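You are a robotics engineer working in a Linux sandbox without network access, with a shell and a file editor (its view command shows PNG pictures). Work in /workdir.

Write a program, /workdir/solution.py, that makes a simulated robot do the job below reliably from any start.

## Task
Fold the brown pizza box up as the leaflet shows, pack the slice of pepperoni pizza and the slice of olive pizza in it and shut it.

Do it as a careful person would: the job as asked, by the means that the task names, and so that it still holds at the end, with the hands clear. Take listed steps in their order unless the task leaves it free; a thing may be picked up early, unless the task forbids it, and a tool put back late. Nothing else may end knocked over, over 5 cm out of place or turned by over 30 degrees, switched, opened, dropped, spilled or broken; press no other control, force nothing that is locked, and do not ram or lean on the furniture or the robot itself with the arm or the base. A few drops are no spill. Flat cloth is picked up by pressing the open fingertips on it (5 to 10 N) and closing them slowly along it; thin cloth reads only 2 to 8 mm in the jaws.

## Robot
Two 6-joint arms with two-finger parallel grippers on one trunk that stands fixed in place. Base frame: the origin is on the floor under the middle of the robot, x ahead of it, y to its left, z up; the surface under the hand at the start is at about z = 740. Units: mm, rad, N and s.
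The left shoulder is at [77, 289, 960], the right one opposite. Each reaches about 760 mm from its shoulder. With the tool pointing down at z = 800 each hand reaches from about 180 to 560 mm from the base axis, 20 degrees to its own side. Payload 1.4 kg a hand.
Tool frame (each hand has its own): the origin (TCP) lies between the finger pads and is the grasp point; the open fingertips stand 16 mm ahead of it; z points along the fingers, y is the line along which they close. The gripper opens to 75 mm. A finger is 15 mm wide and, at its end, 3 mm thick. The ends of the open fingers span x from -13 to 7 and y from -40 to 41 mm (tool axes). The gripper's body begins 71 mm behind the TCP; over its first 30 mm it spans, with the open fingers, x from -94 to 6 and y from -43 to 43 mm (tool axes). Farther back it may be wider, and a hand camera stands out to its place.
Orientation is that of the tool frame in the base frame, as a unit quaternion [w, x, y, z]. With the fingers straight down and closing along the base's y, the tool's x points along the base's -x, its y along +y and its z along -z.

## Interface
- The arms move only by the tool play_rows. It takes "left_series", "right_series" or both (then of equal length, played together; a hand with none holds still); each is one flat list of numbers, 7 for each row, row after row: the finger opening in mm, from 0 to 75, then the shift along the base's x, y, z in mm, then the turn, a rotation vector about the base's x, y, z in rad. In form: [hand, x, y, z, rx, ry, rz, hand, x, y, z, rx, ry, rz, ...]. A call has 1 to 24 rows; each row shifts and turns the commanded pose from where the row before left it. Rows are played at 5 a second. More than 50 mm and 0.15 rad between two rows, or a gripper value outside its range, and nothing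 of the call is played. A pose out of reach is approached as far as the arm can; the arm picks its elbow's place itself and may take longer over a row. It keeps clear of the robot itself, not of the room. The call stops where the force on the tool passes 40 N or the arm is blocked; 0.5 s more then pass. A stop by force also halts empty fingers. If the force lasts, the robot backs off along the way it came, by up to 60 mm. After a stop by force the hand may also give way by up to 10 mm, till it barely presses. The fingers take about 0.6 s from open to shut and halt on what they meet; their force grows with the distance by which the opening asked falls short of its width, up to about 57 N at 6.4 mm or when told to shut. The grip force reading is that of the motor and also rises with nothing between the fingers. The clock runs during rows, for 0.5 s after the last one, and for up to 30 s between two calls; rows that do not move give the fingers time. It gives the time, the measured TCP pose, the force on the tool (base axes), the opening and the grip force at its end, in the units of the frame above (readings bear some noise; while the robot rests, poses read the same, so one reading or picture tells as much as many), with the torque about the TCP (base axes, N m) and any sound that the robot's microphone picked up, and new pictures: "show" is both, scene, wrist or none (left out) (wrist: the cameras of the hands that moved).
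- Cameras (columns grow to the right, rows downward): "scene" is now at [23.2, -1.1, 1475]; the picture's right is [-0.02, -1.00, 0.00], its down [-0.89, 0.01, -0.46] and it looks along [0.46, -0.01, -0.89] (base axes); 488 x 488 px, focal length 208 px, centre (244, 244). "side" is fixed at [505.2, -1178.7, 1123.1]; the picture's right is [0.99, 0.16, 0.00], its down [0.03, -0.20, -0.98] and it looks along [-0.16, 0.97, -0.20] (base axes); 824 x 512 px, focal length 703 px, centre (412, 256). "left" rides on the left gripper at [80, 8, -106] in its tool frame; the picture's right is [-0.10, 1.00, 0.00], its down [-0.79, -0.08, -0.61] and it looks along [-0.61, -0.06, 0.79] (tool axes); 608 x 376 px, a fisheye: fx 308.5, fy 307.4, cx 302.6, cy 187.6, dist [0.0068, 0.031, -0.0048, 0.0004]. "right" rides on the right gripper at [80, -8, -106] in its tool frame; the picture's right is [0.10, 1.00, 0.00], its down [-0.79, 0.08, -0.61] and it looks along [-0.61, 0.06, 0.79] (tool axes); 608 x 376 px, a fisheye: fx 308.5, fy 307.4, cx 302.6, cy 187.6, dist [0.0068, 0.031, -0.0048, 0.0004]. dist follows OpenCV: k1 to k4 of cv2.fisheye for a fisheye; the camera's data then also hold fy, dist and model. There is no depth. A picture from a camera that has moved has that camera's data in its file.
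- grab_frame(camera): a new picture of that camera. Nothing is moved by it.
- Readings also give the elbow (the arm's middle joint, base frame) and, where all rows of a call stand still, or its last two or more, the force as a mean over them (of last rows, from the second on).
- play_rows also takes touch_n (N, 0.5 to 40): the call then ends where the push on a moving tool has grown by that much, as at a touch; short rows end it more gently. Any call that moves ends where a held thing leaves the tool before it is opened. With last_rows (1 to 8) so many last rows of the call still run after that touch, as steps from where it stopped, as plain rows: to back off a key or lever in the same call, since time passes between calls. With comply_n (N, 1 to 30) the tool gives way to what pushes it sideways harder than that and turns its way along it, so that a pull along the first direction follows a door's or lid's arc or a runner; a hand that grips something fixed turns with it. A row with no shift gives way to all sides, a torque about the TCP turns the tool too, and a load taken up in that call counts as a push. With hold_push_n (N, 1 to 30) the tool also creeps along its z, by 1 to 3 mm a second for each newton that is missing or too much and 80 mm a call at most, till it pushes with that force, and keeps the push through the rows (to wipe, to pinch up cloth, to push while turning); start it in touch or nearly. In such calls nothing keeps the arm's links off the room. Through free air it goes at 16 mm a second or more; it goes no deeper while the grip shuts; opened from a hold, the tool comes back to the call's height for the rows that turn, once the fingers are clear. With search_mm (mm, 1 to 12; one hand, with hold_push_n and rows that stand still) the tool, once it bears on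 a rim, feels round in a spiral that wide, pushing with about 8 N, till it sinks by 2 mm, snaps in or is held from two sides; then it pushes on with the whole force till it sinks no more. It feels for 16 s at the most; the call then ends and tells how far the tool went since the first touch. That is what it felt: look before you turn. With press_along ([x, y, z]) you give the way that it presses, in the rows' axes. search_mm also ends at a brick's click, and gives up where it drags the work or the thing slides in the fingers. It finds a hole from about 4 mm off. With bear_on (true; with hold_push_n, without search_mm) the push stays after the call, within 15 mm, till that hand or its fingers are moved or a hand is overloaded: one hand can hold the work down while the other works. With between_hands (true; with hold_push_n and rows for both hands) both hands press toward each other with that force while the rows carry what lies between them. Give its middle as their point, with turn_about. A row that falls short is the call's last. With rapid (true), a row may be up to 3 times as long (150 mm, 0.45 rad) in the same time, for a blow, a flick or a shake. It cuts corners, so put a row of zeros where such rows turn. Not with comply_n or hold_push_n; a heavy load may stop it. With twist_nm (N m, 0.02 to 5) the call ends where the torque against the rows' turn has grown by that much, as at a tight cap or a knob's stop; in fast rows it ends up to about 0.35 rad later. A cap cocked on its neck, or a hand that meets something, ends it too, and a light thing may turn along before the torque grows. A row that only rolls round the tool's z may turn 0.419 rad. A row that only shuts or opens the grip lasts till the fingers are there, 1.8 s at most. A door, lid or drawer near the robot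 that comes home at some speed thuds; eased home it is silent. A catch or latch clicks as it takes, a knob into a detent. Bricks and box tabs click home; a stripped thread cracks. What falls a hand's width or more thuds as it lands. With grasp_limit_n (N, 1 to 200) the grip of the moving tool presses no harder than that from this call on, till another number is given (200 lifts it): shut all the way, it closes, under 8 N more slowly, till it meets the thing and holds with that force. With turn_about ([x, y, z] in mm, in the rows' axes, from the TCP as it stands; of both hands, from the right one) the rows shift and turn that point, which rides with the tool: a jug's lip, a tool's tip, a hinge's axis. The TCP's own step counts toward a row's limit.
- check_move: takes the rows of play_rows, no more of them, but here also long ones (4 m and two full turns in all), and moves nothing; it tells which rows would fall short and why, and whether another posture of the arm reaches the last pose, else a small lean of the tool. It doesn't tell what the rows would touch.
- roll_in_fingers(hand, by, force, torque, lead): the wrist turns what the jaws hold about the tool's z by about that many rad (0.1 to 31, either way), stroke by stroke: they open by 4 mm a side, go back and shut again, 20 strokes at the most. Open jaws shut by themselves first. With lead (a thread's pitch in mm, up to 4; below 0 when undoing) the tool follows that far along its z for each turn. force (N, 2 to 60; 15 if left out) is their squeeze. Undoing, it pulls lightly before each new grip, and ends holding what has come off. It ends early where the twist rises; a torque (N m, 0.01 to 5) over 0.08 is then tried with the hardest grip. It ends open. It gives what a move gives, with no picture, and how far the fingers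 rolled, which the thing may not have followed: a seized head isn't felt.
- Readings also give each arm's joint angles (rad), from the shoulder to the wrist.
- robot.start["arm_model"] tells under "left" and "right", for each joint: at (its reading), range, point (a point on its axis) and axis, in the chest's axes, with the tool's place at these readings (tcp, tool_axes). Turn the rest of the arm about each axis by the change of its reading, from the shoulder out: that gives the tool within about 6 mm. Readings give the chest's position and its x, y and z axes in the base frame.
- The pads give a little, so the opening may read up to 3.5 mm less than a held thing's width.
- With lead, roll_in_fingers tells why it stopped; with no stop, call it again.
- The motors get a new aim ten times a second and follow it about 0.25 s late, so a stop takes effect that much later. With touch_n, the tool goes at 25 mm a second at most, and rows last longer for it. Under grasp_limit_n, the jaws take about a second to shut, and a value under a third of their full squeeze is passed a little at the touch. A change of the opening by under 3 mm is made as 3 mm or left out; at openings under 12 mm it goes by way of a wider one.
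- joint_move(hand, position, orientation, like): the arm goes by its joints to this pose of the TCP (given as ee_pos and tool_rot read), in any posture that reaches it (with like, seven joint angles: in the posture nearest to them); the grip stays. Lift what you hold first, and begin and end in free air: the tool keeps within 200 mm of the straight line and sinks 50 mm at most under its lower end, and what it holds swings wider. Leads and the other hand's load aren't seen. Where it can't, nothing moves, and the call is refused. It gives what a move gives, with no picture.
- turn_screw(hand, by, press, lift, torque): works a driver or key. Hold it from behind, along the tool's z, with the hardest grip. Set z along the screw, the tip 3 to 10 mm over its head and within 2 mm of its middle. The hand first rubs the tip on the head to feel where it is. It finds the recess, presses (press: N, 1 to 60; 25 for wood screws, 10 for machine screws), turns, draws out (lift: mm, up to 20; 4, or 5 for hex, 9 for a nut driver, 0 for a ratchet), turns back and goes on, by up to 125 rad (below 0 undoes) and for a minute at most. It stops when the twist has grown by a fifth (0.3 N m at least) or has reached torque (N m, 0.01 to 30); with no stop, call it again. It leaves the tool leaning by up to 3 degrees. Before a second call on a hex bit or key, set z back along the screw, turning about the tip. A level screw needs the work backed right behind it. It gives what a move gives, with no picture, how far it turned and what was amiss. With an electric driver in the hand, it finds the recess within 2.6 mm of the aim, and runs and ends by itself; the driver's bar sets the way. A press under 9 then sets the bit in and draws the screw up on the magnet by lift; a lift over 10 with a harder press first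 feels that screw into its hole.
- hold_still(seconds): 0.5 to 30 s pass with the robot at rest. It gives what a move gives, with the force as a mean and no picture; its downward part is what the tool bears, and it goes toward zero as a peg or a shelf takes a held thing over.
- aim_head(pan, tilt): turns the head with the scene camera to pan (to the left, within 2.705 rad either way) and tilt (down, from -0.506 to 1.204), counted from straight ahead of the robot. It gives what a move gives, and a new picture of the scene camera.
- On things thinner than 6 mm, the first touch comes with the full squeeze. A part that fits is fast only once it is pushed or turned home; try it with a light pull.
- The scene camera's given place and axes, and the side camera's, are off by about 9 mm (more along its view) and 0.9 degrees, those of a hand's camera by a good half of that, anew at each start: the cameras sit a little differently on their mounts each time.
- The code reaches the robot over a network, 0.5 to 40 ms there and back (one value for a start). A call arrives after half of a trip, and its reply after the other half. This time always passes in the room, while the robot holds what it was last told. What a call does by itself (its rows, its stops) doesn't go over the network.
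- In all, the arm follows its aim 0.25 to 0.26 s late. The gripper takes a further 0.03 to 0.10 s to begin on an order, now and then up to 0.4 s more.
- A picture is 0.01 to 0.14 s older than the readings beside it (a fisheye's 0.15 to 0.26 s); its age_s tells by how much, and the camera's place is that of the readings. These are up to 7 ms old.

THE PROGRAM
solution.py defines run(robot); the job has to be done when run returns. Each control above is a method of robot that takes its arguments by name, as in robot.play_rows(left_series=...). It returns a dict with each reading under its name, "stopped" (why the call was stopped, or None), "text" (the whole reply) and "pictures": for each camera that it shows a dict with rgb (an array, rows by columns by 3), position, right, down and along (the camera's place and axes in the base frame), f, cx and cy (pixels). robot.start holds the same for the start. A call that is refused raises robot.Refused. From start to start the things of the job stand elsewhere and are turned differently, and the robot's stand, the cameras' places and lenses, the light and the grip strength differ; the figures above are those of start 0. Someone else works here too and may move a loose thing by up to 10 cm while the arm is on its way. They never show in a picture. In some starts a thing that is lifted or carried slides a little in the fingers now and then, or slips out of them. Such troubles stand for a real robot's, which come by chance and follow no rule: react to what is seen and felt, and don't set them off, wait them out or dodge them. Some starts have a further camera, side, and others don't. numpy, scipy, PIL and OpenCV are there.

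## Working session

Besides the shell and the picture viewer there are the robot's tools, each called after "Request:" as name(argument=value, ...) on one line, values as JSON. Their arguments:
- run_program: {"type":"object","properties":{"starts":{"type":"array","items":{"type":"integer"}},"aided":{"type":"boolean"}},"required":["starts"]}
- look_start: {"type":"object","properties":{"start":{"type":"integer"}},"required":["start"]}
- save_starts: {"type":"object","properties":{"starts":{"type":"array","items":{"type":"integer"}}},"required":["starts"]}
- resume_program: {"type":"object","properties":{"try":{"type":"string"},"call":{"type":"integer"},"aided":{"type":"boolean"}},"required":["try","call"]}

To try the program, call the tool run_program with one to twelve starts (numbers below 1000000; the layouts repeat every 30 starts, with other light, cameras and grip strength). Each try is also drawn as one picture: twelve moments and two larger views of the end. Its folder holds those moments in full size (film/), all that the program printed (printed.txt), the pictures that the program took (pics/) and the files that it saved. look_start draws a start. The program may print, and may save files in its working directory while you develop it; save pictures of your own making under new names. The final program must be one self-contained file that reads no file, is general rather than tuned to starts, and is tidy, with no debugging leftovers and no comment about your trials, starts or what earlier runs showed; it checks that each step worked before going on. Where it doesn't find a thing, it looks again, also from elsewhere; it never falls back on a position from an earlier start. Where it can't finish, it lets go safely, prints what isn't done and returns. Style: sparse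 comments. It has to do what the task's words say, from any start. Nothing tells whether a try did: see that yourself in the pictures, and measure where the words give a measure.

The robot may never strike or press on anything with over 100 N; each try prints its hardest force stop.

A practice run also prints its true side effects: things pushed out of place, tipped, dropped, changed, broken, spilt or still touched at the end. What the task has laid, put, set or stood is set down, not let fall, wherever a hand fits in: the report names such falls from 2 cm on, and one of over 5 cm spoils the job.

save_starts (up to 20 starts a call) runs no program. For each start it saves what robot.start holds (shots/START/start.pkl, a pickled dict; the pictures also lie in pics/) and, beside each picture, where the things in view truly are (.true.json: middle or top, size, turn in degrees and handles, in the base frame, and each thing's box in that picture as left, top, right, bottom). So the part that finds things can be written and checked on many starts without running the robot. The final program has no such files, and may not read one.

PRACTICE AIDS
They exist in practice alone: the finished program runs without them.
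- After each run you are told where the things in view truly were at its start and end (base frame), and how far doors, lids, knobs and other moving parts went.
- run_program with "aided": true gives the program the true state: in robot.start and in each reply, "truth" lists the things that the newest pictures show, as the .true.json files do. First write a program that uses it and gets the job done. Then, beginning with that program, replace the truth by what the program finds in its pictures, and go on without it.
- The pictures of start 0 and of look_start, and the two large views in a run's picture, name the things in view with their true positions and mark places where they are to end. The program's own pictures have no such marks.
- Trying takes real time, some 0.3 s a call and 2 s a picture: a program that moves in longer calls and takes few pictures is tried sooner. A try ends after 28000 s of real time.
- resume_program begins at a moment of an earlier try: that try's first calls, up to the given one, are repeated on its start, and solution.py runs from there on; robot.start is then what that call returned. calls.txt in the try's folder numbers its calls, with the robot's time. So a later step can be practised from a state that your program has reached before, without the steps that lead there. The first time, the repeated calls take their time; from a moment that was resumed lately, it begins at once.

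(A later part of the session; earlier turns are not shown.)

View /tmp/m.png

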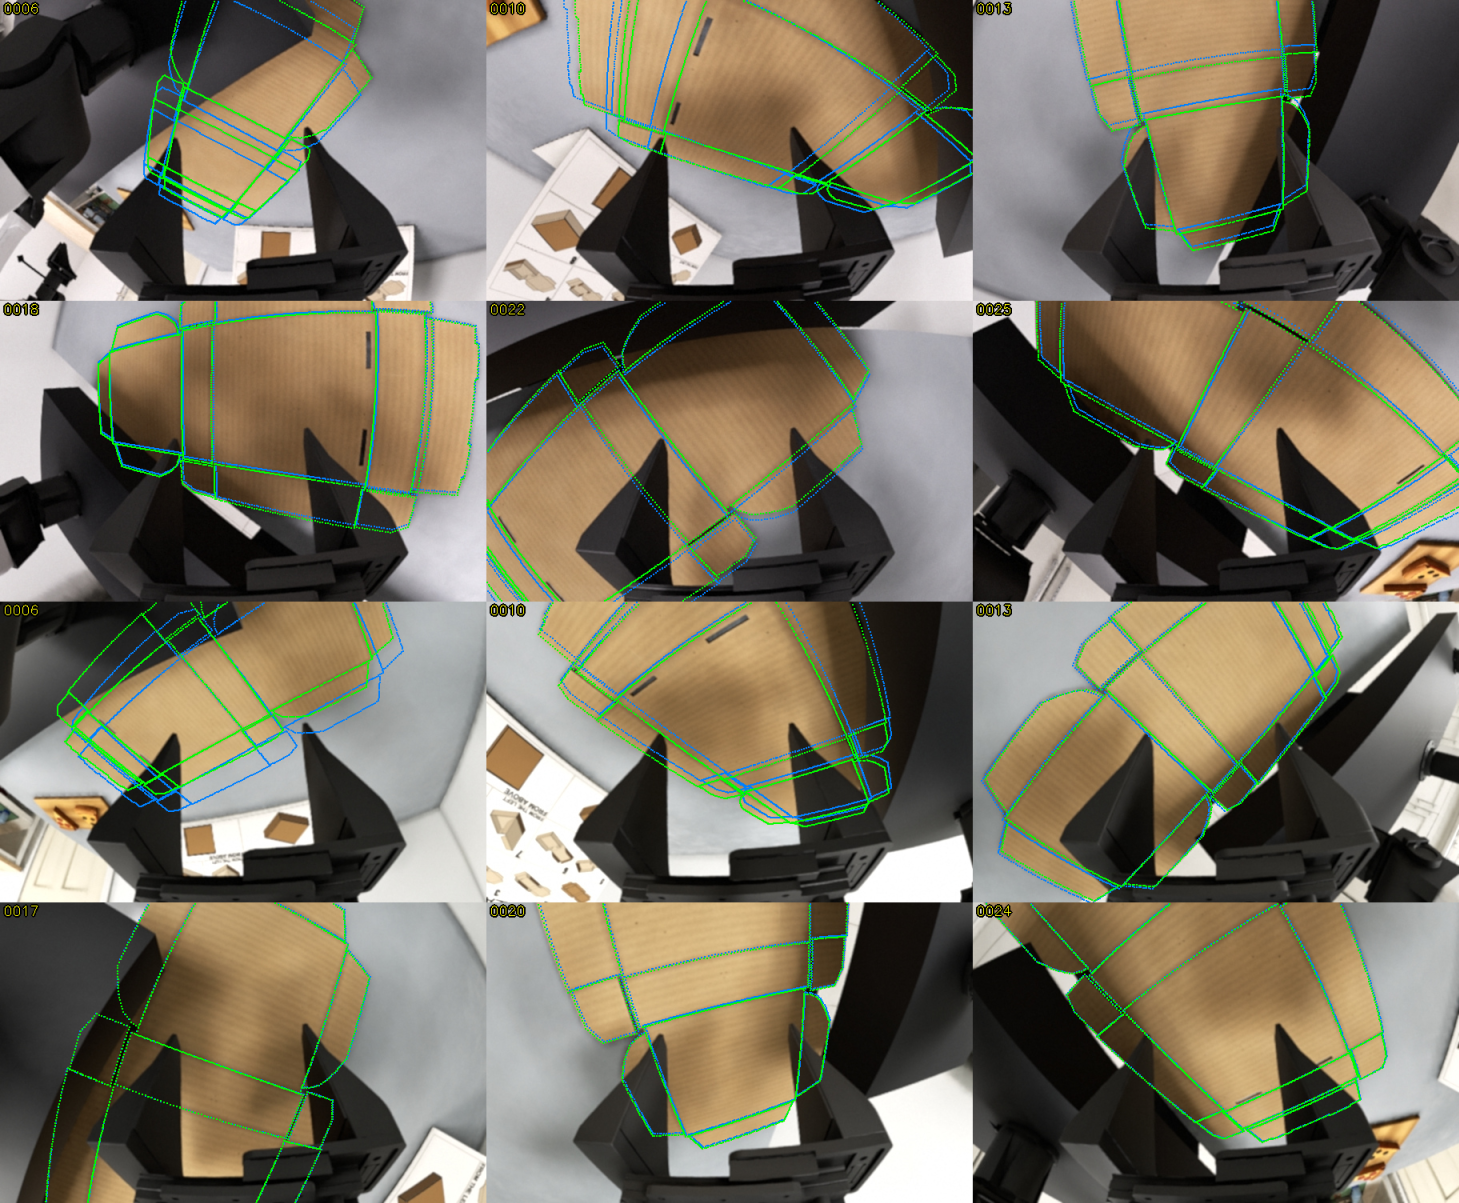

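```bash
cd /workdir && grep -n "^class View" -A112 src/a_geo.py | cut -d- -f2- | cut -c1-120; sed -n 1,112p dev/harness.py | cut -c1-260
```

```text
153:class View:
    """One picture with its lens and its camera's pose."""

    def __init__(self, picture, name):
        self.name, self.rgb = name, np.asarray(picture["rgb"])
        self.p = vec(*picture["position"])
        axes = np.array([picture["right"], picture["down"], picture["along"]], float)
        self.r = Rotation.from_matrix(axes.T).as_matrix()
        self.given = self.p, self.r
        self.focal = vec(picture["f"], picture.get("fy", picture["f"]))
        self.centre = vec(picture["cx"], picture["cy"]) - 0.5
        self.fisheye = picture.get("model") == "fisheye"
        self.dist = np.r_[np.ravel(picture.get("dist", [])), np.zeros(5)]
        self.smooth = cv2.GaussianBlur(self.rgb.astype("f4"), (0, 0), 0.7)
        self.warmth, self.light = self.smooth[..., 0] - self.smooth[..., 2], self.smooth.mean(2)
        self.free = np.ones(self.rgb.shape[:2], "u1")

    @cached_property
    def tint(self):
        """Above 0 for card and wood, below 0 for other things, 0 where it is too dark to tell."""
        red, blue = self.smooth[..., 0], self.smooth[..., 2]
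        warm = self.warmth / (red + blue + 10)
        plain = min(np.percentile(warm[red >= min(60, red.max())], 12), 0.12)
        tint = (warm - plain - np.interp(red, [235, 255], [0.15, 0.08])) / 0.06
        return np.where((red > 60) | (tint > 0.9), tint, 0) * self.free

    @cached_property
    def green(self):
        return np.log(self.smooth[..., 1] + 10)

    @cached_property
    def redness(self):
        """About 1 for baked dough, 0 for card and paler things."""
        red = np.log(self.smooth[..., 0] + 10) - self.green
        return np.clip(5 * (red - np.percentile(red[self.brown == self.brown.max()], 30)), 0, 1)

    @cached_property
    def brown(self):
        return np.clip(self.tint, -1, 1)

    @cached_property
    def solid(self):
        """Like brown, but 0 along the borders of the card."""
        return np.minimum(self.brown, np.maximum(cv2.erode(self.brown, np.ones((7, 7), "u1")), 0))

    def bend(self, angle):
        return angle * np.polyval([*self.dist[3::-1], 1], angle * angle)

    def pixel(self, points):
        c = (points - self.p) @ self.r
        if self.fisheye:
            radius = np.hypot(c[..., 0], c[..., 1]) + 1e-9
            flat = c[..., :2] * (self.bend(np.arctan2(radius, c[..., 2])) / radius)[..., None]
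        else:
            flat = c[..., :2] / np.maximum(c[..., 2:], 1e-3)
        return flat * self.focal + self.centre

    def ray(self, pixels):
        flat = (np.asarray(pixels, float) - self.centre) / self.focal
        radius = norm(flat, axis=-1, keepdims=True) + 1e-9
        angles = np.linspace(0, 1.6, 400)
        angle = np.interp(radius, self.bend(angles), angles) if self.fisheye else np.arctan(radius)
        return np.concatenate([flat / radius * np.sin(angle), np.cos(angle)], -1) @ self.r.T

    def ground(self, pixels, height):
        ray = self.ray(pixels)
        return self.p + ray * (height - self.p[2]) / np.minimum(ray[..., 2:], -1e-3)

    def inside(self, pixels, border=3):
        rows, cols = self.rgb.shape[:2]
        return ((pixels >= border) & (pixels <= vec(cols, rows) - 1 - border)).all(-1)

    def pick(self, image, points, outside=0.0):
        pixels = self.pixel(points)
        inside = self.inside(pixels, 0)
        index = np.round(pixels * inside[..., None]).astype(int)
        return np.where(inside, image[index[..., 1], index[..., 0]], outside)

    def paint(self, image, points, value):
        points = points[unit(points - self.p) @ self.r[:, 2] > 0.1]
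        if len(points):
            cv2.fillConvexPoly(image, cv2.convexHull(np.int32(self.pixel(points) + 0.5)), value)


def mirrored(half):
    return half + [(-x, y) for x, y in half[::-1]]


def cut_panels():
    """name: parent, a point on the crease, the way out from it, outline (flat, anticlockwise)."""
    panels = {
        "base": (None, (0, 0), (0, 0), mirrored([(86.5, -91.5), (86.5, 91.5)])),
        "front": ("base", (0, -91.5), (0, -1), mirrored([(88, -139.7), (88, -91.5)])),
        "top": ("front", (0, -139.7), (0, -1), mirrored([(84, -146.5), (84, -139.7)])),
        "inner": ("top", (0, -146.5), (0, -1), mirrored(
            [(30, -191), (32, -193.7), (64, -193.7), (65.5, -191), (81.7, -191), (84, -146.5)])),
        "back": ("base", (0, 91.5), (0, 1), mirrored([(86.3, 91.5), (86.3, 139.7)])),
        "lid": ("back", (0, 139.7), (0, 1), mirrored([(82, 139.7), (82, 312.8)])),
        "flap": ("lid", (0, 312.8), (0, 1), mirrored([(78, 312.8), (66, 353.5)])),
    }
    paired = {
        "side": ("base", (86.5, 0), (1, 0),
                 [(86.5, -88.3), (134.7, -88.3), (134.7, 88.3), (86.5, 88.3)]),
        "front ear": ("side", (111, -88.3), (0, -1),
                      [(90, -146.5), (124, -146.5), (133, -129), (133, -88.3), (90, -88.3)]),
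        "back ear": ("side", (111, 88.3), (0, 1),
                     [(89.7, 88.3), (132.7, 88.3), (132.7, 124.5), (123.5, 144), (89.7, 144)]),
        "wing": ("lid", (82, 238), (1, 0),
                 [(82, 146.5), (90, 148.3), (100, 154), (107, 162.5), (113, 172), (122, 191),
                  (122, 290.5), (82, 306.4)]),
    }
    for sign in (1, -1):
        for name, (parent, point, out, outline) in paired.items():
import pickle,time,os,builtins,traceback
from scipy.optimize import least_squares
np.set_printoptions(precision=1,suppress=True,linewidth=200)
def print(*a,**k):
    with open('log.txt','a') as f: builtins.print(*a,file=f)
TN={'front':'front wall','top':'wall top','inner':'inner wall','back':'back wall','lid':'lid','flap':'lid flap'}
for _s,_n in((1,'right'),(-1,'left')):
    TN.update({('side',_s):_n+' side',('front ear',_s):_n+' front ear',('back ear',_s):_n+' back ear',('wing',_s):_n+' lid wing'})
def short(n): return n if isinstance(n,str) else ''.join(w[0] for w in n[0].split())+('+' if n[1]>0 else '-')
class Abort(Exception): pass
class Spy:
    KNOWN=('stopped','text','clock','truth','pictures','taken','chest','head pan','left_','right_','left joints allow','right joints allow','stops so far')
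    def __init__(s,robot,n=0):
        s.r=robot;s.start=robot.start;s.Refused=robot.Refused;s.n=n;s.A={};s.job=None;s.played=None,n;s.note(robot.start)
    def note(s,r):
        s.clock=r.get('clock',0);s.last=r;s.T={t['name']:t for t in r.get('truth',[])}
        s.live={h:s.T['brown pizza box '+TN[h]]['now'] for h in HINGES if 'brown pizza box '+TN[h] in s.T}
        ch={h:v for h,v in s.live.items() if abs(v-s.A.get(h,0))>1.5};s.A.update(ch);return ch
    def place(s):
        b=s.T.get('brown pizza box')
        if not b: return None
        a=[(np.array(s.T['brown pizza box '+TN[h]]['pivot'][:2]),PANELS[h][1][:2]) for h in('front','back',('side',1),('side',-1)) if h in s.live]+[(np.array(b['centre'][:2]),np.zeros(2))]
        return least_squares(lambda x:np.r_[np.concatenate([x[:2]+turn(Z,x[2])[:2,:2]@q-p for p,q in a]),deg(x[2])-b['yaw']],[*b['centre'][:2],rad(b['yaw'])]).x
    def __getattr__(s,name):
        f=getattr(s.r,name)
        def g(**kw):
            try: r=f(**kw)
            except s.Refused as e:
                print('! refused',name,e);raise
            s.n+=1;ch=s.note(r)
            if name=='play_rows': s.played=r,s.n
            if r.get('stopped'): print(f'! {s.n}',r['stopped'][:110])
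            for k in r:
                if not k.startswith(s.KNOWN): print(f'! {s.n}',k,str(r[k])[:120])
            if name=='play_rows' and s.job:
                st=[x for x in traceback.extract_stack()[:-1] if x.name not in('play','slice_picture','settle','visit','look','glance','viewpoint','insist','still_picture','box_picture')][-1];b=s.T.get('brown pizza box',{});B=turn(Z,s.job.box.x[2]);o=''
                for a in s.job.arms.values():
                    a.read(r)
                    if a.side+'_series' in kw: o+=f" {a.side[0]}{np.round((a.pose()[0]-vec(*s.job.box.x[:2],741.4))@B)} lag{a.lag()@B} w{a.width} g{r.get(a.side+'_grip_force')} F{np.round(vec(*r.get(a.side+'_mean force',r[a.side+'_force']))@B)}"
                print(f'    {s.n} {st.name}:{st.lineno}{re.sub(r"  +"," ",o)} |',' '.join(f'{short(h)}={v:.0f}' for h,v in ch.items()) if st.name not in('seat_tabs',) else ' '.join(f'{s.live.get(h,-1):.1f}' for h in(*FRONT,*SIDES,*FRONT_EARS))+' tab%.2f/%.2f'%
            if STRICT and ('held thing' not in (r.get('stopped') or 'held thing') or any('out of reach' in k for k in r)): raise Abort('stop')
            return r
        return g
class Dev(Job):
    offset=None
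    def play(s,**k):
        while FINE and traceback.extract_stack()[-2].name==FINE and any(len(a.rows)>2 for a in s.arms.values()):
            rest={a:a.rows[2:] for a in s.arms.values()}
            for a in rest: del a.rows[2:]
            super().play(**k)
            for a in rest: a.rows=rest[a]
        super().play(**k)
        if FAILAT and s.robot.n>=FAILAT[0]:
            del FAILAT[0]
            for a in s.arms.values(): s.take_up(a);a.forget_plan()
            raise Failed('injected')
    def picture(s,camera):
        v=super().picture(camera);r=s.robot;os.makedirs('v',exist_ok=True);pic=dict(r.last['pictures'][camera]);cv2.imwrite(f'v/{r.n:04d}_{camera}.jpg',pic.pop('rgb')[...,::-1],[1,97,cv2.IMWRITE_JPEG_SAMPLING_FACTOR,0x111111])
        v.rec=dict(n=r.n,cam=camera,pic=pic,x=s.box.x.copy(),cov=s.box.cov.astype('f8'),arms={k:(a.q,a.drift,a.width) for k,a in s.arms.items()},live=r.live,A=dict(r.A),place=r.place(),offset=s.offset,board=s.board,T={k:t for k,t in r.T.items() if 'pizza box '
        pickle.dump(v.rec,open(f'v/{r.n:04d}.pkl','wb'));return v
    def track(s,view,hinges=(),held=False):
        view.rec.update(hinges=hinges,held=held,fixed=set(s.box.fixed));pickle.dump(view.rec,open(f'v/{view.rec["n"]:04d}.pkl','wb'))
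        w=s.box.locate(view,hinges,held);ok=w>0.3;r=s.robot;o=f'  L{r.n} {view.name[0]} {"ok" if ok else "NO"}{w:.2f}';t=r.place();bad=False
        if t is not None and s.offset is not None:
            e=(s.box.place-t-s.offset)*vec(1,1,57.3);o+=f' e{e}'
            if np.abs(e*vec(1,1,2)).max()>7:
                bad=True
                if RESCUE: s.box.adopt(np.r_[t+s.offset,s.box.folds,view.rec['x'][17:]],s.box.cov)
        for h,v in r.live.items():
            d=s.box.angle(h)-v
            if h in hinges or abs(d)>4: o+=f' {short(h)}={v:.0f}{d:+.0f}'
            if abs(d)>4:
                bad|=abs(d)>9
                if RESCUE: s.box.expect(h,v,1.5)
        print(o,'BAD' if bad else '');return ok or RESCUE
    def turned_out(s,arm,hoped,*feared):
        real=s.box.recognise;r=s.robot
        def spied(view,states,h):
            view.rec.update(states=states,fixed=set(s.box.fixed));pickle.dump(view.rec,open(f'v/{view.rec["n"]:04d}.pkl','wb'))
            st=real(view,states,h);t=r.place()
            print(f'  L{r.n} recognise',None if st is None else states.index(st),'' if t is None or s.offset is None else (s.box.place-t-s.offset)*vec(1,1,57.3),*[f'{short(h)}={s.box.angle(h):.0f}/{r.A.get(h,0):.0f}' for h in hoped]);return st
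        s.box.recognise=spied
        try: return super().turned_out(arm,hoped,*feared)
        finally: del s.box.recognise
    def seat_tabs(s,arm,way):
        s.extra=(arm.side,vars(way));save(s,7.5);super().seat_tabs(arm,way)
    def ferry(s,arm,way,end):
        super().ferry(arm,way,end)
        if DROP:
            d=DROP.pop(0)
            if d is not None:
                P=[]
                for q,_ in arm.rows:
                    p,r=arm.pose(q);P.append(p-r@way.r.T@(way.p-SLICE_WEIGHT))
                P=np.array(P)*vec(1,1,0)
                far=(np.abs((P-s.board)@turn(Z,s.board[2]))-BOARD)[:,:2].max(1) if d[0]=='b' else 88-np.abs((P-s.box.place)@turn(Z,s.box.place[2]))[:,:2].max(1)
                k=int(np.argmax(far>d[1]));t=np.clip((d[1]-far[k-1])/(far[k]-far[k-1]),0,1) if k else 1
                q=arm.rows[k-1][0]*(1-t)+arm.rows[k][0]*t;arm.rows=arm.rows[:k]+[(q,0)];s.play();load=arm.load;arm.load=None;arm.forget_plan();arm.grip(arm.width+9);s.play();arm.load=load;arm.grip(0,15);s.play()
                print('  DROPPED',d,[(k,t['centre'],t['yaw'],t['tilt']) for k,t in s.robot.T.items() if 'slice' in k]);raise Failed('test drop')
        if FINE=='cross':
            while arm.rows:
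                rest=arm.rows[2:];del arm.rows[2:];Job.play(s);arm.rows=rest
                print('  X',[(t['centre'][2]-749,t['tilt']) for k,t in s.robot.T.items() if 'slice' in k and t['centre'][2]>775])
    def true_slice(s,kind):
        t=s.robot.T.get(f'slice of {kind} pizza')
        if kind==UPTURNED: t=next((dict(t,yaw=t['yaw']+180) for k,t in s.robot.T.items() if 'slice' in k and t['tilt']>150),None)
        if t is None or s.offset is None: return None
        p=vec(*t['centre'][:2],0)-vec(*s.origin[:2],0);return vec(*(turn(Z,s.offset[2])@p)[:2]+s.origin[:2]+s.offset[:2],rad(t['yaw'])+s.offset[2])
    def survey(s):
        ok=super().survey();print('  survey',ok);r=s.robot;t=r.place()
        if t is not None: s.origin=t;s.offset=s.box.place-t;print('  offset',s.offset*vec(1,1,57.3))
        print('  box',s.box.place*vec(1,1,57.3),'board',s.board*vec(1,1,57.3),'leaflet',s.things[0][0],'edge',s.edge[0][0].round(),s.edge[1]);return ok
```

```bash
cd /workdir && wc -l src/*.py && cat src/d_rig.py
```

```text
   287 src/a_geo.py
   155 src/b_arm.py
   208 src/c_find.py
   406 src/c_track.py
   217 src/d_rig.py
   444 src/e_moves.py
   172 src/f_plan.py
   930 src/g_job.py
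    10 src/z_run.py
  2829 total
def attitude(heading, lean=(0, 0), pitch=0):
    """The tool pointing down; the wrist goes over by lean, and back from its heading by pitch."""
    over = rot_exp(rad(vec(-lean[1], lean[0], 0)))
    return over @ turn(Z, rad(heading)) @ DOWN @ turn(Y, -rad(pitch))


def block(p, r, low, high):
    low, high = vec(*low), vec(*high)
    return p + r @ (low + high) / 2, r, (high - low) / 2


def gap(balls, radii, blocks):
    """The least distance between each stack of balls and some blocks."""
    least = np.full(balls.shape[:-2], 1e3)
    for centre, r, half in blocks:
        d = np.abs((balls - centre) @ r) - half
        far = norm(np.maximum(d, 0), axis=-1) + np.minimum(d.max(-1), 0) - radii
        least = np.minimum(least, far.min(-1))
    return least


def gap_between(a, b):
    square = dot(a, a)[..., None] + dot(b, b)[..., None, :] - 2 * a @ b.swapaxes(-1, -2)
    return (np.sqrt(np.abs(square)) - Chain.RADII[:, None] - Chain.RADII).min((-1, -2))


def card_blocks(frames):
    return [block(p, r, PANELS[name][3].min(0) - 1.4 * Z, PANELS[name][3].max(0) + 1.4 * Z)
            for name, (p, r) in frames.items()]


TRUNK = [block(np.zeros(3), np.eye(3), (-165, -435, 793), (165, 435, 860)),
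         block(np.zeros(3), np.eye(3), (-100, -350, 860), (105, 350, 1500))]
TOP = block(np.zeros(3), np.eye(3), (0, -1e3, 0), (1e3, 1e3, TABLE))
SOFT = 3
PARKED = vec(-0.7, 0.05, 1.75, 1.34, 1.57, -0.7)
FINGER = np.vstack([grid((8, -8), (-2, 5), [2]), grid((8, -52), (-2, 24), [-48]),
                    grid((8, -94), (-2, 36), [-68])])


class Rig:
    """Both arms and the cameras."""

    def __init__(self, robot):
        self.robot = robot
        self.left, self.right = Arm(robot.start, "left"), Arm(robot.start, "right")
        self.arms = {"left": self.left, "right": self.right}
        self.box = Tracker(self.arms)
        self.things, self.edge, self.clicks = [], (np.zeros(3), -X), 0
        self.random = np.random.default_rng(1)

    def other(self, arm):
        return self.right if arm is self.left else self.left

    def room(self, arm, q):
        """How much more than the usual distance the arm keeps from everything."""
        other, true = self.other(arm), arm.balls(q)
        told = arm.chain.balls(q, arm.opening)
        return np.min([
            gap(told[..., :-6, :], Chain.RADII[:-6], TRUNK) - 22,
            gap_between(told, other.chain.balls(other.last_aim(), other.opening)) - 35,
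            gap_between(true, other.balls(other.q_plan)) - 25,
            gap(true, Chain.RADII, [TOP, *self.things, *card_blocks(self.box.frames())]) - 30],
            axis=0)

    def route(self, arm, goal):
        """Plan a clear way to some joint angles."""
        start, share = arm.q_plan, np.linspace(0, 1, 16)[:, None]
        ends = np.minimum(self.room(arm, np.array([start, goal])) - 3, 0)
        allowed = np.r_[ends[0] * (1 - share[:, 0]), ends[1] * share[:, 0]]
        for spread in (0.1, 0.25, 0.5, 0.8):
            stray = self.random.normal(0, spread, (120, 6)) * self.random.random((120, 1)) ** 0.5
            stray[0] = 0
            via = np.clip((start + goal) / 2 + stray, arm.chain.low + 0.25, arm.chain.high - 0.25)
            ways = np.concatenate([start + (via - start)[:, None] * share,
                                   via[:, None] + (goal - via)[:, None] * share], 1)
            clear = (self.room(arm, ways) >= allowed).all(1)
            if clear.any():
                best = via[np.where(clear, norm(stray, axis=1), np.inf).argmin()]
                for a, b in ((start, best), (best, goal)):
                    count = int(np.abs(b - a).max() / 0.1) + 1
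                    for t in np.arange(1, count + 1) / count:
                        arm.add(a + (b - a) * t)
                return
        raise Failed(f"there is no clear way for the {arm.side} arm")

    def play(self, **options):
        while any(arm.rows for arm in self.arms.values()):
            moving = {arm: list(arm.rows) for arm in self.arms.values() if arm.rows}
            count = min(24, max(len(rows) for rows in moving.values()))
            series = {arm.side + "_series": arm.series(count) for arm in moving}
            try:
                reply = self.read(self.robot.play_rows(**series, **options))
            except self.robot.Refused as refusal:
                reply = {"stopped": str(refusal)}
            short = "".join(f"{key} {reply[key]}" for key in reply if "out of reach" in key)
            why = reply["stopped"] or short
            if why:
                row = self.row_to_resume(why)
                for arm in self.arms.values():
                    rest = moving.get(arm, [])[row - 1:] or [(arm.q_told, arm.opening)]
                    self.take_up(arm)
                    arm.resume(rest)
                if not row:
                    for arm in self.arms.values():
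                        arm.forget_plan()
                    raise Failed(why)

    def row_to_resume(self, why):
        """The row from which a call can go on, or 0; a hand too near the robot steps aside."""
        loose = re.search(r"row (\d+).*held thing left", why)
        if loose and not (self.left.load or self.right.load):
            return int(loose[1])
        near = re.search(
            r"(left|right) hand out of reach.*?row (\d+): the arm would meet the (\w+)", why)
        if near and norm(self.arms[near[1]].aside) < 15:
            arm = self.arms[near[1]]
            arm.aside = arm.aside + 6 * (arm.sign * Y if near[3] == "other" else X)
            return int(near[2])
        return 0

    def take_up(self, arm):
        """After a stop, tell the arm the pose that it has, so that its aim is known again."""
        arm.q_told = np.clip(arm.q, arm.chain.low + 0.03, arm.chain.high - 0.03)
        p, r = arm.told = arm.chain.pose(arm.q_told)
        with suppress(self.robot.Refused):
            self.read(self.robot.joint_move(
                hand=arm.side, position=(p - TIP * r[:, 2]).tolist(),
                like=np.insert(arm.q, 2, 0).tolist(),
                orientation=np.roll(Rotation.from_matrix(r).as_quat(), 1).tolist()))

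    def read(self, reply):
        for arm in self.arms.values():
            arm.read(reply)
        self.clicks += str(reply.get("heard")).count("click")
        return reply

    def settle(self, arm, within=1.5):
        self.play()
        for _ in range(3):
            if norm(arm.lag()) < within:
                break
            arm.trim()
            arm.wait(1)
            self.play()

    def insist(self, *arms):
        """Push a little harder where the card holds the fingers back."""
        self.play()
        for _ in range(2):
            if max(norm(arm.lag()) for arm in arms) < 3:
                break
            for arm in arms:
                force = np.clip(arm.push[:3] + arm.lag() * vec(0.17, 0.17, 0.35), -7, 7)
                arm.line(push=np.r_[force, arm.push[3:]])
                arm.wait(1)
            self.play()

    def clench(self, arm, force=200):
        """Shut the fingers till they meet something or each other."""
        for _ in range(8):
            before = arm.width
            arm.grip(0, 4)
            self.play(grasp_limit_n=force)
            if arm.width < 3.5 or abs(arm.width - before) < 1:
                break

    def nip(self, arm):
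        """Shut the fingers on something soft, in one unbroken call."""
        arm.grip(0, 16)
        self.play(grasp_limit_n=SOFT)

    def move(self, arm, pose, place=None, **pace):
        pose = pose.at(self.box.place if place is None else place)
        arm.line(pose.p, pose.r, pose.opening, pose.push, **pace)

    def travel(self, arm, goal, **options):
        self.route(arm, goal)
        self.play(**options)
        if arm.aside.any():
            arm.aside = np.zeros(3)
            arm.wait(1)
            self.play()

    def visit(self, arm, pose, place=None):
        pose = pose.at(self.box.place if place is None else place)
        goal, room = arm.solve(pose.p, pose.r)
        if room < -0.25:
            raise Failed(f"a pose is out of the {arm.side} arm's reach")
        arm.push, arm.opening = np.zeros(6), pose.opening
        self.play()
        self.travel(arm, goal, grasp_limit_n=200)

    def park(self, arm):
        if np.abs(arm.q_plan - PARKED).max() > 0.02:
            arm.push = np.zeros(6)
            self.travel(arm, PARKED)

    def picture(self, camera):
        """A new picture, in which the robot's own parts are marked."""
        view = self.box.aim(View(self.robot.grab_frame(camera=camera)["pictures"][camera], camera))
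        around = unit(grid(*[(-1, 0, 1)] * 3))
        if camera == "scene":
            centre, _, half = TRUNK[0]
            view.paint(view.free, centre + np.sign(around) * (half + vec(8, 8, -20)) - 20 * Z, 0)
        for arm in self.arms.values():
            p, r = arm.pose()
            for side in (1, -1):
                view.paint(view.free, p + (FINGER + arm.width / 2 * Y) * vec(1, side, 1) @ r.T, 0)
            view.paint(view.free, p + grid((8, -45, -96), (-68, 0, 68), (-68, -90)) @ r.T, 0)
            if arm.side != camera:
                balls = arm.balls(arm.q)[:, None] + around * (Chain.RADII[:, None, None] + 4)
                upper = arm.chain.frames(arm.q)[2][1:3, None] + 48 * around
                hand = balls[8:13], balls[12:15], balls[[12, 15, 16, 17]]
                for part in (*hand, balls[17:23], upper):
                    view.paint(view.free, part.reshape(-1, 3), 0)
        return view
```

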